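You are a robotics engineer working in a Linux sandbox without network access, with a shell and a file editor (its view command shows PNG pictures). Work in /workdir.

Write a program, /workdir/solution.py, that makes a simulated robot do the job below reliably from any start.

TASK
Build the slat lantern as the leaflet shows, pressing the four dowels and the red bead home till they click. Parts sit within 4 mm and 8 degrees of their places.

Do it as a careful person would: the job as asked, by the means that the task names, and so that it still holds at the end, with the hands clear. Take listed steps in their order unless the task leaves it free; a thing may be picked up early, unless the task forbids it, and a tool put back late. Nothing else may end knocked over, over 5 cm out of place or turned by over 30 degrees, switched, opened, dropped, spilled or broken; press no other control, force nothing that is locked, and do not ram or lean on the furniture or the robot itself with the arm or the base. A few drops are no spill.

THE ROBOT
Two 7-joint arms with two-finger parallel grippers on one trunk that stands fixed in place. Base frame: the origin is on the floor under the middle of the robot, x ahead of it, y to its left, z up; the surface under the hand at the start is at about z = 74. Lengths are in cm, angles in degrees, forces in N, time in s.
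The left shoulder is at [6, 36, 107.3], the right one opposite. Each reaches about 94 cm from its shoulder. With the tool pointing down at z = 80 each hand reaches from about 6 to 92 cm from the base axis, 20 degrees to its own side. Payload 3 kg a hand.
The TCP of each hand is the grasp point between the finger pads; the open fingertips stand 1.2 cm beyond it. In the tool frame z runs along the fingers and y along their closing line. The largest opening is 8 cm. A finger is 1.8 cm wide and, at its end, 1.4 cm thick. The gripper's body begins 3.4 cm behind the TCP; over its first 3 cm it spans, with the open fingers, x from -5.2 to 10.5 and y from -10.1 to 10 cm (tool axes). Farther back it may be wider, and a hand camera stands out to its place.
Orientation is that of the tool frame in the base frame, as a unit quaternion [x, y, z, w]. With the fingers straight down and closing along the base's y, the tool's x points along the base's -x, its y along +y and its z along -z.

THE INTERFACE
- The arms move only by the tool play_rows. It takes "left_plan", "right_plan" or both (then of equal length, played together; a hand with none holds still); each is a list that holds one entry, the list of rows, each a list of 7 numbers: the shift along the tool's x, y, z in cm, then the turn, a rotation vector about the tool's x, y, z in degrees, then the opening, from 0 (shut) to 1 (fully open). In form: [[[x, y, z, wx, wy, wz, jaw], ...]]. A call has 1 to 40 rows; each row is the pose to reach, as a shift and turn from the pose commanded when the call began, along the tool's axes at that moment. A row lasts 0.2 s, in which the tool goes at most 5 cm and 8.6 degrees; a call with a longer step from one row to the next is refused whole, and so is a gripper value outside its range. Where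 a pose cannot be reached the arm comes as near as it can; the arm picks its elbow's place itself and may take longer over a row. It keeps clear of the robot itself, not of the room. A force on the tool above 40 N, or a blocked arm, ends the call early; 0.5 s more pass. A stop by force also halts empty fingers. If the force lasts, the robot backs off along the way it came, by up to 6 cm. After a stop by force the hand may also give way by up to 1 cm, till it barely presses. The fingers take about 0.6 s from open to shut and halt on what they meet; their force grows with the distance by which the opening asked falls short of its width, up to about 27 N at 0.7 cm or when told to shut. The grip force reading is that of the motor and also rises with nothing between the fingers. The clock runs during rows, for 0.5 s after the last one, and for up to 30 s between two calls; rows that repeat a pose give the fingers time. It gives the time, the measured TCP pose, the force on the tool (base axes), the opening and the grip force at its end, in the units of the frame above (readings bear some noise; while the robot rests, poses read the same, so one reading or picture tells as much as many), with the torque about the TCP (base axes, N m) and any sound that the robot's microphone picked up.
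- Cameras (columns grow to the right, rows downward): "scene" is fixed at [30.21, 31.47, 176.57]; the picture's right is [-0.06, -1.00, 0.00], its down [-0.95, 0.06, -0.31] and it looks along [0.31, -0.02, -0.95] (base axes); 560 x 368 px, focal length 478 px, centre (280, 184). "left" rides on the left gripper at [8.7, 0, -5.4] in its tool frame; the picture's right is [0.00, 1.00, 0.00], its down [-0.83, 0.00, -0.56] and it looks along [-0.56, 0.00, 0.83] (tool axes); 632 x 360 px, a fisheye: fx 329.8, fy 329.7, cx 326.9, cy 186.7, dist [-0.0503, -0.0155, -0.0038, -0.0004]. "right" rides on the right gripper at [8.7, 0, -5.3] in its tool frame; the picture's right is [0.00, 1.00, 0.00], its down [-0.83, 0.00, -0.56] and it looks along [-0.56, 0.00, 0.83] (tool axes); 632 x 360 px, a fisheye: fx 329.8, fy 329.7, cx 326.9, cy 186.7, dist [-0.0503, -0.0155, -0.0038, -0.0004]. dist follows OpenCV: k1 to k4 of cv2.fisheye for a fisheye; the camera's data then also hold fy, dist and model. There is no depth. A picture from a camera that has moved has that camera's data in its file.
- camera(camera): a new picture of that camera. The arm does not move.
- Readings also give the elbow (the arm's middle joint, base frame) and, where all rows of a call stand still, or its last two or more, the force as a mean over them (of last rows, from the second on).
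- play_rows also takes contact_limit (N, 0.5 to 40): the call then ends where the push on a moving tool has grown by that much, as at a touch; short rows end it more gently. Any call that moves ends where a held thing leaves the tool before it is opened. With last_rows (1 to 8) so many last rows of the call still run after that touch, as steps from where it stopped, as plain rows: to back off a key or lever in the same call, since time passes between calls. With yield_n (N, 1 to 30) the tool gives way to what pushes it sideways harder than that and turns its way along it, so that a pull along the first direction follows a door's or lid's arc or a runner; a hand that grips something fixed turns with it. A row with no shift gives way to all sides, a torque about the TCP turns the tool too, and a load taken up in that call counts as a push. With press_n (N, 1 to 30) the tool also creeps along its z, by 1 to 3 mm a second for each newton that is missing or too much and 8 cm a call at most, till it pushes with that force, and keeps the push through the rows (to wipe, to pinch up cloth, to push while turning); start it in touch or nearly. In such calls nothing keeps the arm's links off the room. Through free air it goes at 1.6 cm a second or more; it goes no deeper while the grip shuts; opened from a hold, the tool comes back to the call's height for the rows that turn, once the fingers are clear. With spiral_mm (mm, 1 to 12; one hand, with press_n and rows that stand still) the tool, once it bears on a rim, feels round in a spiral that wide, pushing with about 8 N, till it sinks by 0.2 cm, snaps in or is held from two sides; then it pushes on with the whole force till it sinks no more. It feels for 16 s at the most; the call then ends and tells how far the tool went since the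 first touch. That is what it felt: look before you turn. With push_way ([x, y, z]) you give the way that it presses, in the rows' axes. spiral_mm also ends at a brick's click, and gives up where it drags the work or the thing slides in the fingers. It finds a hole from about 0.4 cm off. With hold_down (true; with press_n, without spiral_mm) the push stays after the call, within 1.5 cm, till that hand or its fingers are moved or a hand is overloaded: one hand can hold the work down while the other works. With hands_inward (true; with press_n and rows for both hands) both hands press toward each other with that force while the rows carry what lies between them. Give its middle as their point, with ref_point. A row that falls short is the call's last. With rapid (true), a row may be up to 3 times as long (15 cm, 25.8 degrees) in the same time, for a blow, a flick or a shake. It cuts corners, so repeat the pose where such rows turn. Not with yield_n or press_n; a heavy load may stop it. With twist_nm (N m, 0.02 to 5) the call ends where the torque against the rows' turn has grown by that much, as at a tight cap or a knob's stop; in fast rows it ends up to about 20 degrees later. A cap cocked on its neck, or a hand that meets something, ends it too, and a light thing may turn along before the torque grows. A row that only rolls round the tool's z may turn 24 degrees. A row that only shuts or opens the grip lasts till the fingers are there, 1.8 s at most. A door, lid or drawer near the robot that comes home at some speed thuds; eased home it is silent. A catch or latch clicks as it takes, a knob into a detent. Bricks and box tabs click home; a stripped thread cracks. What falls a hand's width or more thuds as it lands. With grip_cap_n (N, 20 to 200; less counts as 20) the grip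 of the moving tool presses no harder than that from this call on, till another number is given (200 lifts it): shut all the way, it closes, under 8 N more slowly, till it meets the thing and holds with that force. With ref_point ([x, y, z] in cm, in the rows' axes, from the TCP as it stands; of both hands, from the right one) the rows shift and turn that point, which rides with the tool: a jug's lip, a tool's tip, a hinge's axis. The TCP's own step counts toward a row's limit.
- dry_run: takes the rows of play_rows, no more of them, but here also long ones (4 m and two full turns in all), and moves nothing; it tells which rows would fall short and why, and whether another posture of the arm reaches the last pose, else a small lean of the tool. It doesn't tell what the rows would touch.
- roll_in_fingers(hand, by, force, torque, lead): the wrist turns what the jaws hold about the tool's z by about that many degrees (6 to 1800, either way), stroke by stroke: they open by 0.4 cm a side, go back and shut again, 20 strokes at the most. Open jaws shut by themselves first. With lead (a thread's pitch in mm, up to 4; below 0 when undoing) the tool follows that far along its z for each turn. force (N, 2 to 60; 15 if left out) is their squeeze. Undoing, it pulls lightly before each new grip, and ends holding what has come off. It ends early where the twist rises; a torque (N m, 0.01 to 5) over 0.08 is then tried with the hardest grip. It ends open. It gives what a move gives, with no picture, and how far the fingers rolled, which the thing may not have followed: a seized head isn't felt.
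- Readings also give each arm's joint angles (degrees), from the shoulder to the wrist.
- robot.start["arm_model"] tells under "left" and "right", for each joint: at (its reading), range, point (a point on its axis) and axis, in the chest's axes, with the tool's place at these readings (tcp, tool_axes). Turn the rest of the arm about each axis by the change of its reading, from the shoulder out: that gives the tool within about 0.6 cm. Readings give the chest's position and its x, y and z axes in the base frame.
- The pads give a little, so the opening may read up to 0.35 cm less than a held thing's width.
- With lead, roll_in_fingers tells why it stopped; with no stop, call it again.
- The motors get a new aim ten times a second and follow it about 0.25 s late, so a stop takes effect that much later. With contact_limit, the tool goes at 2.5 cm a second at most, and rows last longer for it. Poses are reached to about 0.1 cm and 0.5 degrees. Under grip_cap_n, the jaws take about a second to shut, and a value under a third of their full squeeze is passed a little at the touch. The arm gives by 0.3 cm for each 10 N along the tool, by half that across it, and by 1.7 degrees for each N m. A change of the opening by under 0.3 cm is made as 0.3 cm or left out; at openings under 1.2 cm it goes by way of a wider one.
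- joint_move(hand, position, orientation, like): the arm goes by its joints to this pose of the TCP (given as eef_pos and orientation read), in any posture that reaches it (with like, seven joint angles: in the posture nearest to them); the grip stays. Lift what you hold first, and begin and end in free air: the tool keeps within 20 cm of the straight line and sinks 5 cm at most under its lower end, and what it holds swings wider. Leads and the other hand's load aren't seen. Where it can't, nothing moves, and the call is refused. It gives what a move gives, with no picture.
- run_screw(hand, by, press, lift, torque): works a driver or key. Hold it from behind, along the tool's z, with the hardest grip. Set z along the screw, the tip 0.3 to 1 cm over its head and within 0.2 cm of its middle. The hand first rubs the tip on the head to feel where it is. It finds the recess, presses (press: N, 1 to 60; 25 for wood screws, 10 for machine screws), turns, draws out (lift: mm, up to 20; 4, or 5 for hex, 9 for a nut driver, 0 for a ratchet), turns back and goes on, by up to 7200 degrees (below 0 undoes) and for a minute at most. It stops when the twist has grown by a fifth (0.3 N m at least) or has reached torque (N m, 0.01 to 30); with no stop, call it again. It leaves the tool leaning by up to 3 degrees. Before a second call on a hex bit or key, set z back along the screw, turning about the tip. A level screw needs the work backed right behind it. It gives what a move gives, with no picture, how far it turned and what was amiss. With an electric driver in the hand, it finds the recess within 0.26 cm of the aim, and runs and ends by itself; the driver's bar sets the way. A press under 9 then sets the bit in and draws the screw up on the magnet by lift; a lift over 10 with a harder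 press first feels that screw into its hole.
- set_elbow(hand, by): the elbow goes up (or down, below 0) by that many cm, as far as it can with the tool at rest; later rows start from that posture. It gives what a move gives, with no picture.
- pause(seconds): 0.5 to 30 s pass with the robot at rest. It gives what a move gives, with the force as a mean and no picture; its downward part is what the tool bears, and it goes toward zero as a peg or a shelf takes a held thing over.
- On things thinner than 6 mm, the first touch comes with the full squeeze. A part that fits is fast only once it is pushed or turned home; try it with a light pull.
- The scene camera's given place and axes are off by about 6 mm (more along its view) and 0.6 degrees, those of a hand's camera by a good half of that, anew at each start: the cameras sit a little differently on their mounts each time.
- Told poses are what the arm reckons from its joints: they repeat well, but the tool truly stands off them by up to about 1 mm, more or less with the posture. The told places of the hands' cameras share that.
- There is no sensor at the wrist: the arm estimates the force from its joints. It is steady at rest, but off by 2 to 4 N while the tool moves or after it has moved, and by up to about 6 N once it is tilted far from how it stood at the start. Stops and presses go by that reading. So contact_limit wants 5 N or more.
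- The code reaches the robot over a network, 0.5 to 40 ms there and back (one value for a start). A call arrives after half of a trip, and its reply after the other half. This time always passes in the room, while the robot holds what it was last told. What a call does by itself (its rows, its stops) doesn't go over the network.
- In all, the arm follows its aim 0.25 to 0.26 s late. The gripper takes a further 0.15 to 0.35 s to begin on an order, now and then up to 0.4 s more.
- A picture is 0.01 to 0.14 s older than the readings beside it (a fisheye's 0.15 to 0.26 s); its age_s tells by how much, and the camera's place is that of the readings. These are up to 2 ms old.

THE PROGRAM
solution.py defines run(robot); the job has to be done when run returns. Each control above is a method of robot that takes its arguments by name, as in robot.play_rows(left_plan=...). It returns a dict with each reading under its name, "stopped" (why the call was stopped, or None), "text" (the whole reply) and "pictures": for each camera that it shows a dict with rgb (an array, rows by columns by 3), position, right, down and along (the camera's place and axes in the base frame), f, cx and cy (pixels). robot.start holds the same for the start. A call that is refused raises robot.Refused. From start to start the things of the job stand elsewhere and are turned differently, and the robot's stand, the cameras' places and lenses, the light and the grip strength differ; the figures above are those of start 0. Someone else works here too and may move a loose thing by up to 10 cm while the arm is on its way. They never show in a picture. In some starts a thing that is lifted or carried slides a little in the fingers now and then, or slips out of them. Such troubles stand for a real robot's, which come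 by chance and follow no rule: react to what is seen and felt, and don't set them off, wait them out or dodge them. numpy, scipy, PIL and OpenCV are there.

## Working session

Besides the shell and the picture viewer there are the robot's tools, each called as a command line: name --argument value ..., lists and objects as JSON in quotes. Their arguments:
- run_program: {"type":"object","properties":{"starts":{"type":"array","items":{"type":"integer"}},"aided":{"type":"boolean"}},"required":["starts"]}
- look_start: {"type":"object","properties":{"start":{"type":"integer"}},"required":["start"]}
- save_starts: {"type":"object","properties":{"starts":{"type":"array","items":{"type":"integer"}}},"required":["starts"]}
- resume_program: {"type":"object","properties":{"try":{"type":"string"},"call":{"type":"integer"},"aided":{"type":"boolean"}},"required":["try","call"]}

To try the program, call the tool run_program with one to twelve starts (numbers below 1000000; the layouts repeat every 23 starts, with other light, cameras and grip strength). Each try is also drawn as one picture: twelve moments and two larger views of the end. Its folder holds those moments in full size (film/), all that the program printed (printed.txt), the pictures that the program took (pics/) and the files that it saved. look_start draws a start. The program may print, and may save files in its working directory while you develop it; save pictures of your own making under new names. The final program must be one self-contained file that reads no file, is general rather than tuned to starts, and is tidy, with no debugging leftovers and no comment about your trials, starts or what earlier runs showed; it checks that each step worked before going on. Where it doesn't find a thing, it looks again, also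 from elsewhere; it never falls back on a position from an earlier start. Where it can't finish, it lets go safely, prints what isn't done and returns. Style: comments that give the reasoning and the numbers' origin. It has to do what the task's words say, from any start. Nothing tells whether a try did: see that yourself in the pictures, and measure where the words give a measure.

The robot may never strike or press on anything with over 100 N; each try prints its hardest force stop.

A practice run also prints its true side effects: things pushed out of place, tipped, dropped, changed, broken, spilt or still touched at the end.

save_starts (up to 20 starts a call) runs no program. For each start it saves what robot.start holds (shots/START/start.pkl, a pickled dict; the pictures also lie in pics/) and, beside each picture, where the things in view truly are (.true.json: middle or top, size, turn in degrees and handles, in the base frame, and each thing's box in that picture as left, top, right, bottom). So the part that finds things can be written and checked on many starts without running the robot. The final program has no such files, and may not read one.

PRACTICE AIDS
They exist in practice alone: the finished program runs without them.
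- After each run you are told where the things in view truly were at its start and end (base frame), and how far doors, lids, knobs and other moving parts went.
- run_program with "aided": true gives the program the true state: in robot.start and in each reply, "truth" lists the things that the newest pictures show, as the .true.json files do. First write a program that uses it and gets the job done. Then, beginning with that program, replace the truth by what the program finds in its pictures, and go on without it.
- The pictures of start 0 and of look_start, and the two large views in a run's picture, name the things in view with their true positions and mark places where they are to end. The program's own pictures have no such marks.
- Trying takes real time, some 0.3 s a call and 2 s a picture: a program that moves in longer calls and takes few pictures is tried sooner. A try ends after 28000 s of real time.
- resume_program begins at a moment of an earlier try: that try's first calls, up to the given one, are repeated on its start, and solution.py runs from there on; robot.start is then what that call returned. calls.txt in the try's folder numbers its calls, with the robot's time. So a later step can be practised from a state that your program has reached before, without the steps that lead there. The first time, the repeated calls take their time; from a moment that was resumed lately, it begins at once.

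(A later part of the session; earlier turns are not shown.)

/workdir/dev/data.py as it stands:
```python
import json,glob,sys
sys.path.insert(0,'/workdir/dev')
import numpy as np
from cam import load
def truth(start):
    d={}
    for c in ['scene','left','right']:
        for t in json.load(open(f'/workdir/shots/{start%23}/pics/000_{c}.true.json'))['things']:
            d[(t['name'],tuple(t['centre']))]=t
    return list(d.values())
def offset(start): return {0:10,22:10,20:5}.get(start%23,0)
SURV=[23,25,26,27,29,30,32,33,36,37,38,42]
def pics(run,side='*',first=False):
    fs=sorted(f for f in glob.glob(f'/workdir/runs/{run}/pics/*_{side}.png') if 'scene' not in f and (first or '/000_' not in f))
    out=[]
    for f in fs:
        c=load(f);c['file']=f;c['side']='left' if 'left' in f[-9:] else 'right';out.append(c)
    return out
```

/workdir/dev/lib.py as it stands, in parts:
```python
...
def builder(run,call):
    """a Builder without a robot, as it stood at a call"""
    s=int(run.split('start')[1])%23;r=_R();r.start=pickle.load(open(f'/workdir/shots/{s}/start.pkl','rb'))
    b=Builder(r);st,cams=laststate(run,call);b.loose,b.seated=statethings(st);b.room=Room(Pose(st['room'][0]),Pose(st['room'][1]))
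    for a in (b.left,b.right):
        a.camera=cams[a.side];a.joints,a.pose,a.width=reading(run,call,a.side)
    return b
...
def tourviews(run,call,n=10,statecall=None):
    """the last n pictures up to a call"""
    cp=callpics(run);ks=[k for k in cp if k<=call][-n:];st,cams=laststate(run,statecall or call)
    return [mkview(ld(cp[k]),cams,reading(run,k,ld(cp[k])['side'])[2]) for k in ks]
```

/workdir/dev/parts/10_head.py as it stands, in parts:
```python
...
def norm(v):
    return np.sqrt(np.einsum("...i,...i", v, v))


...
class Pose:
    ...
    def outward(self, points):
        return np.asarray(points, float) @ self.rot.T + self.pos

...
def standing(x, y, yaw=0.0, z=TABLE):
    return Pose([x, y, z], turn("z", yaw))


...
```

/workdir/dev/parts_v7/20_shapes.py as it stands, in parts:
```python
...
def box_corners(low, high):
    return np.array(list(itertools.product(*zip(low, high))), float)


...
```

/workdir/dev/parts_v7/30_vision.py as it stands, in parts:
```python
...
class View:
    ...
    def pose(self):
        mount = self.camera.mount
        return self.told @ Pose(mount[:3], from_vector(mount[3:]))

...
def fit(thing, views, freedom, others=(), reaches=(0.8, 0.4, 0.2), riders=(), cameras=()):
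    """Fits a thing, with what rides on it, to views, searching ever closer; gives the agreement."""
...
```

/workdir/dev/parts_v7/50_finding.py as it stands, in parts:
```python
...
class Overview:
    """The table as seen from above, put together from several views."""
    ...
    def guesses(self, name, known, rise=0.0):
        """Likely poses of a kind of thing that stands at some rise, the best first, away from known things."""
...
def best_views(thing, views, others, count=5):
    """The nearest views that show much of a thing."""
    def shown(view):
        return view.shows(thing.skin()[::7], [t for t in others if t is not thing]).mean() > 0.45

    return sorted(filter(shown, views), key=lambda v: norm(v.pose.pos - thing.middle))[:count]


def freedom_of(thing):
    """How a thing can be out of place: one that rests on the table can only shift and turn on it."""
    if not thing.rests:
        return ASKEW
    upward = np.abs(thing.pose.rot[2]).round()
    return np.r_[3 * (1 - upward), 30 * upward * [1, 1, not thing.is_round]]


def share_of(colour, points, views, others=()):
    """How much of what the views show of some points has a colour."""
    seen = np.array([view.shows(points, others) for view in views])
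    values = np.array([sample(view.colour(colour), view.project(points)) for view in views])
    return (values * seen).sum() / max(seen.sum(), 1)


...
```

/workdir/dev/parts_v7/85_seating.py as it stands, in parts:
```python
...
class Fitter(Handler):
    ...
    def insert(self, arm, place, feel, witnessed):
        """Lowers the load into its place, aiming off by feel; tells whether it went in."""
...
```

View /workdir/v/a.png

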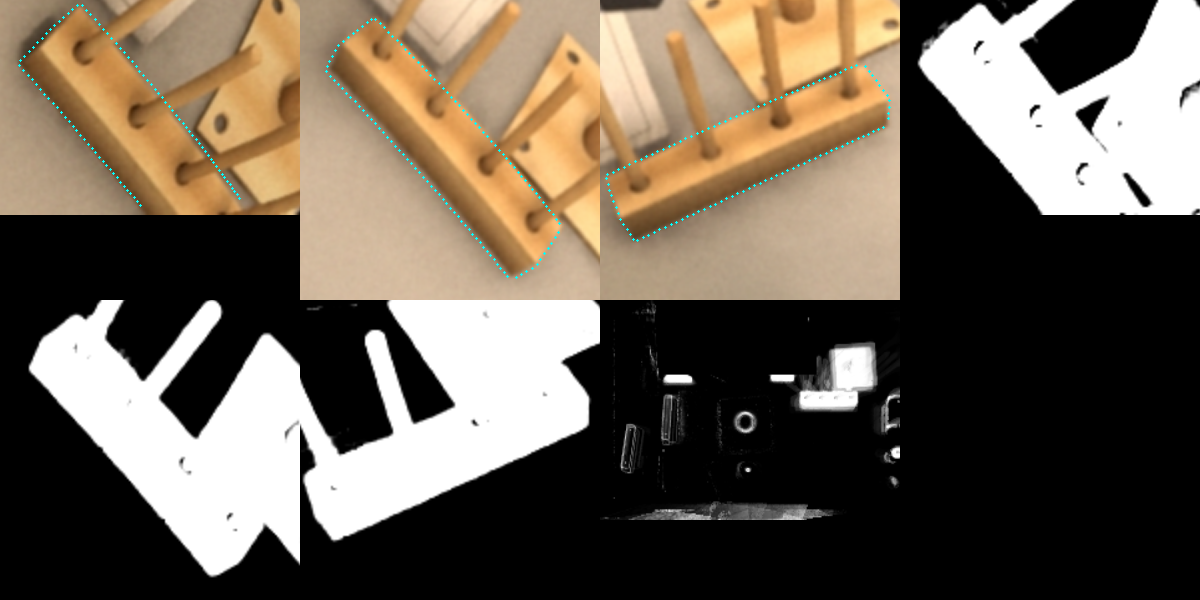

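```bash
cd /workdir && cat dev/survey_test.py; cat /tmp/mv2.txt | tail -5 | cut -c1-200; cat > /tmp/r2.py <<'E'
import sys; sys.path.insert(0,'/workdir/dev')
from lib import *
runs=sorted(glob.glob('/workdir/runs/030_*')+glob.glob('/workdir/runs/029_*')+glob.glob('/workdir/runs/025_*'))[int(sys.argv[1])::2]
sheet0=Overview.sheet
for r in runs:
    run=os.path.basename(r);s=int(run.split('start')[1])%23
    k=int(sorted(glob.glob(r+'/state*.pkl'))[0][-8:-4]);b=builder(run,k);views=tourviews(run,k,11)
    true=standing(79.45,-6.55+offset(s),90);known=[t for t in b.loose if t.kind in('base','roof')];out=[]
    for var in (0,1):
        ov=Overview(views,b.room)
        if var: ov.sheet=lambda c,h:np.minimum(sheet0(ov,c,h),sheet0(ov,c,0.2))
        G=list(ov.guesses('rack',known));i=int(np.argmin([norm(g.pose.pos-true.pos) for g in G]));g=G[i];e=(g.pose.pos-true.pos)[:2].round(1)
        o=[*known,b.room.leaflet];sc=fit(g,best_views(g,views,o,5),freedom_of(g),o,(1,.5,.3));out.append(f'{i}{e}{sc:.2f}')
    E=[]
    for t in b.loose:
        if t.kind=='slat':
            sv=best_views(t,views,b.loose)
            E+=[share_of(t.solids[0].colour,t.pose.outward(box_corners([x-.1,-.5,.4],[x+.1,.5,1.1])),sv,[u for u in b.loose if u is not t]) for x in(-5.1,5.1)]
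    print(run[9:],s,*out,f'ends {min(E):.2f}',flush=True)
E
export OMP_NUM_THREADS=1; (python3 /tmp/r2.py 0 > /tmp/o0 & python3 /tmp/r2.py 1 > /tmp/o1; wait); cat /tmp/o0 /tmp/o1 | sort -k2 -n
```

```text
"""replays the survey of runs offline and compares with the true places"""
import sys; sys.path.insert(0,'/workdir/dev')
import lib
from lib import *
def replay(run,verbose=False):
    r='/workdir/runs/'+run;c=int(sorted(glob.glob(r+'/state*'))[0][-8:-4]);b=builder(run,c);s=int(run.split('start')[1])%23
    cp=callpics(run);ks=[k for k in cp if k<=c]
    for a in (b.left,b.right): a.camera=Camera()
    cams={'left':b.left.camera,'right':b.right.camera};V=[mkview(ld(cp[k]),cams) for k in ks]
    b.loose,b.seated=[],[]
    b.right.move=b.left.move=lambda *a,**k:None;b.look=lambda arm:V[0];b.tour=lambda:V[1:]
    if verbose:
        cal=lib.calibrate
        def calv(views,things,*a):
            print([(t.name,t.pose.pos[:2].round(1).tolist()) for t in things if t.pose.pos[1]<20]);cal(views,things,*a);print(cams['left'].mount,cams['right'].mount)
        lib.calibrate=calv
    b.survey();got={k:c.mount.copy() for k,c in cams.items()}
    T=[t for t in truethings(s) if t.name!='dowel'];err=[]
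    for t in T:
        m=[u for u in b.loose if u.name==t.name];err.append((min([norm(u.pose.pos-t.pose.pos) for u in m]+[99]),t.name))
    oth=[*b.things,b.room.leaflet]
    S=sorted((round(float(fit(t.at(t.pose),best_views(t,V,oth),freedom_of(t),[o for o in oth if o is not t],(.3,))),2),t.name) for t in b.loose)
    rk=b.named('rack');re_=norm(rk[0].pose.pos-[79.5,-6.5+offset(s),74]) if rk else 9
    print(run[9:],len(b.things),'%.2f %s'%max(err),'rack %.2f'%re_,'mean %.3f'%np.mean([min(e[0],1) for e in err]),*S[0],'R %.1f'%norm(got['right']/MOUNT),flush=True)
if __name__=='__main__':
    v='-v' in sys.argv
    for p in sys.argv[1:]:
        for r in sorted(glob.glob('/workdir/runs/'+p)): replay(os.path.basename(r),v)
done 17 14
done 18 14
FAIL 19 0 tea light [ 84.  -19.3] [ 92.7 -20. ] -113 0s NONE(tea light@[(92.7, -20.0)])
done 19 14
done 20 14
115 0 0[-0.2  0. ]0.69 0[0.1 0.4]0.69 ends 0.55
138 0 0[-0.2  0.2]0.73 0[-0.2  0.2]0.73 ends 0.63
92 0 0[-0.1 -0.1]0.67 0[ 0.2 -0.1]0.68 ends 0.49
116 1 0[-0.1  0.3]0.75 0[-0.1  0.3]0.75 ends 0.98
117 2 0[-0.1  0.2]0.71 0[0.2 0.2]0.70 ends 0.80
118 3 0[-0.  -0.1]0.78 0[-0.  -0.1]0.78 ends 0.95
119 4 0[-0.  -0.1]0.73 0[ 0.3 -0.1]0.74 ends 0.81
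96 4 0[-0.2  0. ]0.69 0[0.1 0. ]0.68 ends 0.81
120 5 0[-0.2  0. ]0.73 0[0.1 0. ]0.73 ends 0.92
97 5 0[-0.   0.3]0.68 0[-0.   0.3]0.68 ends 0.89
121 6 0[-0.2  0. ]0.67 0[0.1 0. ]0.68 ends 0.92
98 6 0[-0.  0.]0.66 0[0.3 0. ]0.66 ends 0.75
122 7 0[-0.2  0.2]0.76 0[0.1 0.2]0.76 ends 0.98
123 8 0[-0.2  0.2]0.69 0[-0.2  0.2]0.69 ends 0.92
101 9 0[-0.1  0. ]0.68 0[0.2 0. ]0.68 ends 0.60
124 9 0[-0.1 -0.2]0.70 0[-0.1 -0.2]0.70 ends 0.60
102 10 0[-0.1  0.3]0.73 0[0.2 0.3]0.73 ends 0.88
125 10 0[-0.1  0.1]0.65 0[0.2 0.1]0.65 ends 0.88
126 11 0[-0.  -0.1]0.73 0[-0.  -0.1]0.73 ends 0.96
127 12 0[-0.1  0.3]0.70 0[-0.1  0.3]0.70 ends 0.97
105 13 0[-0.1 -0.1]0.69 0[-0.1 -0.1]0.69 ends 0.76
128 13 0[-0.  -0.1]0.75 0[-0.  -0.1]0.75 ends 0.77
106 14 0[-0.2  0.3]0.61 0[ 0.1 -0.1]0.61 ends 0.95
129 14 0[-0.2 -0.2]0.67 0[ 0.1 -0.2]0.67 ends 0.95
130 15 0[-0.2 -0.1]0.69 0[ 0.1 -0.1]0.69 ends 0.99
131 16 0[-0.2  0.3]0.70 0[0.1 0.3]0.69 ends 0.59
132 17 0[-0.1  0. ]0.71 0[0.2 0. ]0.71 ends 0.82
110 18 0[-0.  -0.2]0.72 0[-0.  -0.2]0.72 ends 0.97
133 18 0[-0.1 -0.1]0.73 0[ 0.2 -0.1]0.73 ends 0.97
111 19 0[-0.2  0.1]0.70 0[0.1 0.1]0.70 ends 0.75
134 19 0[-0.  -0.1]0.69 0[-0.  -0.1]0.69 ends 0.87
135 20 0[-0.2  0.2]0.67 0[0.1 0.2]0.67 ends 0.72
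113 21 0[-1.5  0.1]0.48 0[-0.2  0.1]0.51 ends 0.54
136 21 0[-1.4  0. ]0.05 0[-0.1  0. ]0.55 ends 0.54
114 22 0[0.2 0. ]0.56 0[0.2 0. ]0.56 ends 0.78
137 22 0[-0.1 -0.2]0.46 0[ 0.2 -0.2]0.46 ends 0.78
```

```bash
cd /workdir && wc -l dev/parts/*.py && cat dev/parts/10_head.py dev/parts/20_shapes.py && pgrep -af moved.py; tail -5 /tmp/mv2.txt
```

```text
   147 dev/parts/10_head.py
   281 dev/parts/20_shapes.py
   260 dev/parts/30_vision.py
   239 dev/parts/40_arms.py
   321 dev/parts/50_finding.py
   393 dev/parts/60_bench.py
   209 dev/parts/70_grips.py
   285 dev/parts/75_plan.py
   157 dev/parts/80_hands.py
   216 dev/parts/85_seating.py
   140 dev/parts/90_job.py
  2648 total
"""Builds the slat lantern of the leaflet.

The order is the leaflet's: tea light, shade, four dowels, five crosswise pairs of slats (red,
orange, yellow, green, blue), roof, bead. The left hand builds; the right hand fetches what lies
beyond the left one's reach and lends its camera for a second view.

Every part has a model of its shape. The models are fitted to the edges in the hands' pictures,
which gives the places of the parts on the table, in the fingers and on the lantern, and also the
small errors of the cameras' mounts. The same models, with those of the arms and the room, tell
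which grips and ways are free.

Lengths are in cm, angles in degrees, forces in N; places are in the robot's base frame.
"""
import copy
import itertools
import re
from collections import Counter, namedtuple
from functools import cached_property, lru_cache

import cv2
import numpy as np
from scipy import ndimage
from scipy.spatial.transform import Rotation

# ---------------------------------------------------------------------------------------------
# Measures. The table's height is given; the parts were measured in calibrated close-ups.
# ---------------------------------------------------------------------------------------------
TABLE = 74.0
BASE_SIDE, BASE_HIGH = 12.8, 2.4
RING_RADIUS, RING_HIGH = 2.5, 0.55
HOLE = 4.3  # the holes of base, slats and roof lie this far from the middle, along each side
SLAT_LONG, SLAT_WIDE, SLAT_HIGH = 11.2, 1.8, 1.5
DOWEL_RADIUS, DOWEL_LONG = 0.4, 10.2
DOWEL_SUNK = 1.45  # how deep a dowel that is home stands in the base
RACK_LONG, RACK_WIDE, RACK_HIGH = 15.2, 2.9, 2.35
RACK_PITCH, RACK_FLOOR = 4.0, 0.4
LIGHT_RADIUS, LIGHT_HIGH, FLAME_RADIUS, FLAME_TOP = 1.88, 1.8, 0.35, 3.5
SHADE_RADIUS, SHADE_HIGH = 2.9, 6.6
ROOF_SIDE, ROOF_HIGH = 11.2, 0.4
KNOB_RADIUS, KNOB_TOP, PIN_RADIUS, PIN_TOP = 1.2, 2.6, 0.25, 3.6
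BEAD_RADIUS, BEAD_HIGH = 1.0, 2.1
LAYERS = ("red", "orange", "yellow", "green", "blue")

UP = np.array([0.0, 0.0, 1.0])
DOWN = np.diag([-1.0, 1.0, -1.0])  # the tool with its fingers down, its camera toward the robot


class Trouble(Exception):
    """A step that has not worked."""


def turn(axis, degrees):
    """The rotation matrix about "x", "y" or "z"."""
    c, s = np.cos(np.radians(degrees)), np.sin(np.radians(degrees))
    return np.array({"x": [[1, 0, 0], [0, c, -s], [0, s, c]],
                     "y": [[c, 0, s], [0, 1, 0], [-s, 0, c]],
                     "z": [[c, -s, 0], [s, c, 0], [0, 0, 1]]}[axis])


def from_vector(degrees):
    return cv2.Rodrigues(np.radians(np.asarray(degrees, float)))[0]


def to_vector(rot):
    return Rotation.from_matrix(rot).as_rotvec(degrees=True)


def norm(v):
    return np.sqrt(np.einsum("...i,...i", v, v))


def cross(a, b):
    return a[..., [1, 2, 0]] * b[..., [2, 0, 1]] - a[..., [2, 0, 1]] * b[..., [1, 2, 0]]


def unit(v):
    return v / (norm(v)[..., None] + 1e-12)


def wrap(degrees, period=360.0):
    return (degrees + period / 2) % period - period / 2


def heading(v):
    return np.degrees(np.arctan2(v[1], v[0]))


def angle_between(a, b):
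    return np.degrees(np.arccos(np.clip(np.dot(unit(a), unit(b)), -1, 1)))


class Pose:
    """A place and an orientation. a @ b is the pose b, given in the frame of a."""

    def __init__(self, pos=(0, 0, 0), rot=np.eye(3)):
        self.pos, self.rot = np.array(pos, float), np.array(rot, float)

    def __matmul__(self, other):
        return Pose(self.pos + self.rot @ other.pos, self.rot @ other.rot)

    def inverse(self):
        return Pose(-self.rot.T @ self.pos, self.rot.T)

    def outward(self, points):
        return np.asarray(points, float) @ self.rot.T + self.pos

    def inward(self, points):
        return (np.asarray(points, float) - self.pos) @ self.rot

    def shifted(self, by):
        return Pose(self.pos + by, self.rot)

    def lifted(self, by):
        return self.shifted(UP * by)

    def close_to(self, other, within=0.4):
        """Whether the poses agree to within so many cm, and to 5 degrees for each cm."""
        return norm(self.pos - other.pos) < within and norm(to_vector(self.rot.T @ other.rot)) < 5 * within

    @property
    def yaw(self):
        return heading(self.rot[:, 0])

    @property
    def tilt(self):
        return angle_between(self.rot[:, 2], UP)


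def standing(x, y, yaw=0.0, z=TABLE):
    return Pose([x, y, z], turn("z", yaw))


def tool(pos, yaw=0.0, pitch=0.0):
    """A pose of the tool. A pitch about its closing line lowers the camera and tilts its view up."""
    return Pose(pos, turn("z", yaw) @ turn("y", -pitch) @ DOWN)


def frame(pos, z, x):
    """The pose with this z axis whose x axis lies toward x."""
    z = unit(z)
    x = unit(x - z * np.dot(x, z))
    return Pose(pos, np.array([x, cross(z, x), z]).T)


def swing(a, b):
    """The shortest turn, as a rotation vector, that takes the direction a to the direction b."""
    return unit(cross(a, b)) * angle_between(a, b)
# ---------------------------------------------------------------------------------------------
# Shapes: every thing is a few convex solids
# ---------------------------------------------------------------------------------------------
def box_corners(low, high):
    return np.array(list(itertools.product(*zip(low, high))), float)


class Box:
    """A block between two corners. With a colour, its outline is looked for in pictures."""

    def __init__(self, low, high, colour=None):
        self.low, self.high = np.array(low, float), np.array(high, float)
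        self.colour = colour
        self.corners = box_corners(low, high)

    def distance(self, points):
        over = np.maximum(self.low - points, points - self.high)
        return norm(np.maximum(over, 0)) + np.minimum(over.max(-1), 0)

    def crossing(self, eye, ways):
        """The stretch, as shares of each way from the eye, that lies within the solid."""
        ways = np.where(np.abs(ways) < 1e-9, 1e-9, ways)
        a, b = (self.low - eye) / ways, (self.high - eye) / ways
        return np.minimum(a, b).max(-1), np.maximum(a, b).min(-1)

    def ticks(self):
        """Marks along each axis, 0.5 cm apart, or wider on a large solid."""
        step = max(0.5, norm(self.high - self.low) / 22)
        return [np.linspace(a, b, int(np.ceil((b - a) / step)) + 1)
                for a, b in zip(self.low, self.high)]

    @cached_property
    def skin(self):
        points = np.stack(np.meshgrid(*self.ticks()), -1).reshape(-1, 3)
        return points[self.distance(points) > -1e-6]


class Round(Box):
    """A convex body turned about z, from (height, radius) pairs; for distances, a cylinder."""

    def __init__(self, profile, colour=None):
        heights, radii = np.array(profile, float).T
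        self.colour, self.radius = colour, radii.max()
        self.low = np.array([-self.radius, -self.radius, heights.min()])
        self.high = np.array([self.radius, self.radius, heights.max()])
        self.corners = np.vstack([circle(r, 48) + UP * z for z, r in profile])

    def distance(self, points):
        over = np.stack([norm(points[..., :2]) - self.radius,
                         np.maximum(self.low[2] - points[..., 2], points[..., 2] - self.high[2])], -1)
        return norm(np.maximum(over, 0)) + np.minimum(over.max(-1), 0)

    def crossing(self, eye, ways):
        enter, leave = Box.crossing(self, eye, ways)
        a, b = (ways[:, :2] ** 2).sum(1) + 1e-12, ways[:, :2] @ eye[:2]
        square = b * b - a * (eye[:2] @ eye[:2] - self.radius ** 2)
        root = np.sqrt(np.maximum(square, 0))
        return np.maximum(enter, (-b - root) / a), np.minimum(leave, (-b + root) / a)

    @cached_property
    def skin(self):
        across, _, heights = self.ticks()
        return np.vstack([circle(self.radius, 3 * len(across)) + UP * z for z in heights])


def circle(radius, count):
    a = np.arange(count) * 2 * np.pi / count
    return np.stack([radius * np.cos(a), radius * np.sin(a), 0 * a], 1)


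def block(long, wide, high, colour=None):
    return Box([-long / 2, -wide / 2, 0], [long / 2, wide / 2, high], colour)


def post(radius, low, high, colour=None):
    return Round([(low, radius), (high, radius)], colour)


# The solids of each kind of thing, about the middle of its foot. Dowel and bead have eased ends.
BEAD_FOOT = [(0, 0.58), (0.05, 0.79), (0.2, 0.94), (0.4, BEAD_RADIUS)]
SOLIDS = {
    "base": [block(BASE_SIDE, BASE_SIDE, BASE_HIGH, "brown"),
             post(RING_RADIUS, BASE_HIGH, BASE_HIGH + RING_HIGH)],
    "tea light": [post(LIGHT_RADIUS, 0, LIGHT_HIGH, "white"),
                  post(LIGHT_RADIUS, LIGHT_HIGH - 0.01, LIGHT_HIGH, "white"),
                  post(FLAME_RADIUS, LIGHT_HIGH, FLAME_TOP)],
    "shade": [post(SHADE_RADIUS, 0, SHADE_HIGH, "tint")],
    "rack": [block(RACK_LONG, RACK_WIDE, RACK_HIGH, "wood")],
    "dowel": [Round([(0, 0.3), (0.1, DOWEL_RADIUS), (DOWEL_LONG - 0.1, DOWEL_RADIUS),
                     (DOWEL_LONG, 0.3)], "wood")],
    "roof": [block(ROOF_SIDE, ROOF_SIDE, ROOF_HIGH, "wood"),
             post(KNOB_RADIUS, ROOF_HIGH, KNOB_TOP), post(PIN_RADIUS, KNOB_TOP, PIN_TOP)],
    "bead": [Round(BEAD_FOOT + [(1.65, BEAD_RADIUS), (1.87, 0.93), (2.03, 0.72), (BEAD_HIGH, 0.45)], "red")],
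    "hole": [post(0.41, -0.19, -0.18, "black")],  # in the base, under its chamfer
    **{colour + " slat": [block(SLAT_LONG, SLAT_WIDE, SLAT_HIGH, colour)] for colour in LAYERS},
}


class Thing:
    """A part or a piece of the room, where it is believed to be."""

    def __init__(self, name, pose, solids=None):
        self.name, self.pose = name, pose
        self.solids = SOLIDS[name] if solids is None else solids
        self.low = np.min([s.low for s in self.solids], 0)
        self.high = np.max([s.high for s in self.solids], 0)
        self.bounds = np.vstack([box_corners(s.low, s.high) for s in self.solids])
        self.centre, self.kind = (self.low + self.high) / 2, name.split()[-1]

    @property
    def is_round(self):
        return isinstance(self.solids[0], Round)

    @property
    def rests(self):
        """Whether it rests squarely on the table, whichever side is up."""
        return np.abs(self.pose.rot[2]).max() > 0.9999 and abs(self.lowest - TABLE) < 0.05

    @property
    def stands(self):
        return self.rests and self.pose.tilt < 1

    @property
    def lowest(self):
        return self.pose.outward(self.bounds)[:, 2].min()

    def at(self, pose):
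        twin = copy.copy(self)
        twin.pose = pose
        return twin

    @property
    def middle(self):
        return self.pose.outward(self.centre)

    def turned(self, rot):
        """The thing, turned in its own axes about its middle."""
        return self.at(self.pose @ Pose(self.centre, rot) @ Pose(-self.centre))

    def laid(self, point, rot):
        """The thing on the table, in an orientation, with its middle over a point."""
        twin = self.at(Pose(point, rot) @ Pose(-self.centre))
        return twin.at(twin.pose.lifted(TABLE - twin.lowest))

    def corners(self):
        return self.pose.outward(np.vstack([s.corners for s in self.solids]))

    def skin(self):
        """Points on the surface."""
        return self.pose.outward(np.vstack([s.skin for s in self.solids]))

    def distance(self, points):
        own = self.pose.inward(points)
        return np.min([s.distance(own) for s in self.solids], 0)

    def hides(self, eye, points, depth=0.25):
        """Which points lie at least depth behind the thing's surface, seen from the eye."""
        eye, hidden = self.pose.inward(eye), np.zeros(len(points), bool)
        ways = self.pose.inward(points) - eye
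        for solid in self.solids:
            enter, leave = solid.crossing(eye, ways)
            hidden |= (np.minimum(leave, 1) - np.maximum(enter, 0)) * norm(ways) > depth
        return hidden


# How a thing can rest: as it should, and the ways in which it may have fallen.
UPRIGHT, ON_END, ON_SIDE = np.eye(3), turn("y", -90), turn("x", 90)
OVER = turn("x", 180)
TIPPED = turn("x", 22)  # let go like this, bead and tea light fall onto their feet; they topple from 37 on
REVERSIBLE = ("slat", "dowel", "bead", "shade")  # these are the same either way up


def turns_of(thing):
    """The turns about its axis that leave a thing looking the same."""
    step = 15 if thing.is_round else 90 if thing.kind in ("roof", "base") else 180
    return [Pose(rot=turn("z", yaw)) for yaw in range(0, 360, step)]


class Seated(Thing):
    """A part that sits on another thing, at a place in that one's frame, and moves with it."""

    def __init__(self, name, holder, place):
        self.holder, self.home = holder, True  # a push fit is not home till it has clicked
        super().__init__(name, holder.pose @ place)

    @property
    def pose(self):
        return self.holder.pose @ self.place

    @pose.setter
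    def pose(self, pose):
        self.place = self.holder.pose.inverse() @ pose


# The hand in the tool frame, from the given measures and from its outline as the other hand's
# camera sees it: body, the small box on its back, camera, camera's stalk, wrist, wrist's knob.
TIP = 1.2  # the fingertips stand this far beyond the TCP
HAND = Thing("hand", Pose(), [
    Box([-2.1, -10.15, -12.5], [2.1, 10.1, -3.4]), Box([-5.3, -1.8, -8.2], [-2, 1.8, -4.4]),
    Box([7.2, -1.7, -8.4], [11.1, 1.7, -4.9]), Box([2, -0.7, -10], [7.5, 0.7, -7]),
    post(4.5, -29, -9.5), Box([-3, 0, -15.5], [3, 9.2, -11])])


@lru_cache(maxsize=256)
def fingers(width, fat=0.0):
    """Both fingers at an opening: the pad's end, the slanting part and the thick root."""
    solids = []
    for half, inner, outer, back, front in ((0.9, 0.0, 1.4, -1.0, TIP), (1.0, 0.5, 2.1, -1.8, -0.9),
                                            (1.1, 0.7, 2.7, -3.5, -1.6)):
        for side in (1, -1):
            ys = sorted((side * (width / 2 + inner - fat), side * (width / 2 + outer + fat)))
            solids.append(Box([-half - fat, ys[0], back], [half + fat, ys[1], front + fat]))
    return Thing("fingers", Pose(), solids)


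LEAFLET_WIDE, LEAFLET_HIGH, LEAFLET_LEAN = 42.6, 30.3, 27.0  # an A3 board on a folded stand
TABLE_DEEP = 50.0
OWN_WIDE = 74.1  # farther than this from the table's left edge lies another kit, which is left alone
WALL_GAP = 3.15  # between the table's left edge and the wall


def leaflet(foot):
    half = LEAFLET_WIDE / 2
    return Thing("leaflet", foot @ Pose(rot=turn("y", LEAFLET_LEAN)),
                 [Box([0, -half, 0], [2, half, LEAFLET_HIGH])])


class Room:
    """All that is not a part, from the table's near left corner and the middle of the leaflet's foot."""

    def __init__(self, corner, foot):
        def piece(name, origin, low, high):
            return Thing(name, origin, [Box(low, high)])

        self.corner, self.foot, self.leaflet = corner, foot, leaflet(foot)
        half = LEAFLET_WIDE / 2
        self.table = piece("table", corner, [-0.5, -200, -10], [100, 0.5, 0])
        self.furniture = [
            self.table, self.leaflet, leaflet(corner @ Pose([31.2, -102.5, 0])),
            piece("stand", foot, [1, -half, 0], [19, half, 2]),
            piece("stand", foot, [6, -half, 0], [19, half, 11]),
            piece("stand", foot, [12, -half, 0], [19, half, 22]),
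            piece("wall", corner, [-120, WALL_GAP, -80], [100, 50, 150]),
            piece("wall", corner, [TABLE_DEEP + 1, -200, -80], [100, 50, 150]),
            piece("door frame", corner, [-2.2, WALL_GAP - 1.8, -80], [3.5, WALL_GAP, 150]),
            piece("door handle", corner, [-22, WALL_GAP - 7, 25.5], [-7, WALL_GAP, 30]),
            piece("other kit", corner, [4, -79, 0], [15.5, -OWN_WIDE, 3.3]),
            piece("other kit", corner, [18.5, -79, 0], [28.7, -OWN_WIDE, 5]),
            piece("other kit", corner, [2.5, -92, 0], [31, -82, 5]),
            piece("other kit", corner, [2.5, -140, 0], [31, -92, 10])]

    def on_table(self, points, inset=0.0):
        """Which points lie over the part of the table that belongs to this job."""
        own, behind = self.corner.inward(points), self.foot.inward(points)
        return ((own[..., 0] > inset) & (own[..., 0] < TABLE_DEEP - inset)
                & (own[..., 1] < -inset) & (own[..., 1] > inset - OWN_WIDE)
                & ((behind[..., 0] < -inset) | (np.abs(behind[..., 1]) > LEAFLET_WIDE / 2 + inset)))


class Space:
    """What a hand has to keep clear of: loose things as points, large ones as solids."""

    def __init__(self, loose, large):
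        self.things = [*loose, *large]
        self.skins = [t.skin() for t in loose]
        self.axes = np.array([t.pose.rot for t in self.things])
        shifts = np.array([t.pose.pos @ t.pose.rot for t in self.things])
        self.low, self.high = shifts + [t.low for t in self.things], shifts + [t.high for t in self.things]

    def touched(self, body, margin):
        """The things that a body comes nearer to than margin."""
        spread = body.pose.outward(body.bounds) @ self.axes
        near = ((spread.min(1) < self.high + margin) & (spread.max(1) > self.low - margin)).all(1)
        found = set()
        for i in np.flatnonzero(near):
            solid, points = (body, self.skins[i]) if i < len(self.skins) else (self.things[i], body.skin())
            own = solid.pose.inward(points)
            points = points[((own > solid.low - margin) & (own < solid.high + margin)).all(1)]
            if len(points) and solid.distance(points).min() < margin:
                found.add(self.things[i])
        return found
done 17 14
done 18 14
FAIL 19 0 tea light [ 84.  -19.3] [ 92.7 -20. ] -113 0s NONE(tea light@[(92.7, -20.0)])
done 19 14
done 20 14
```

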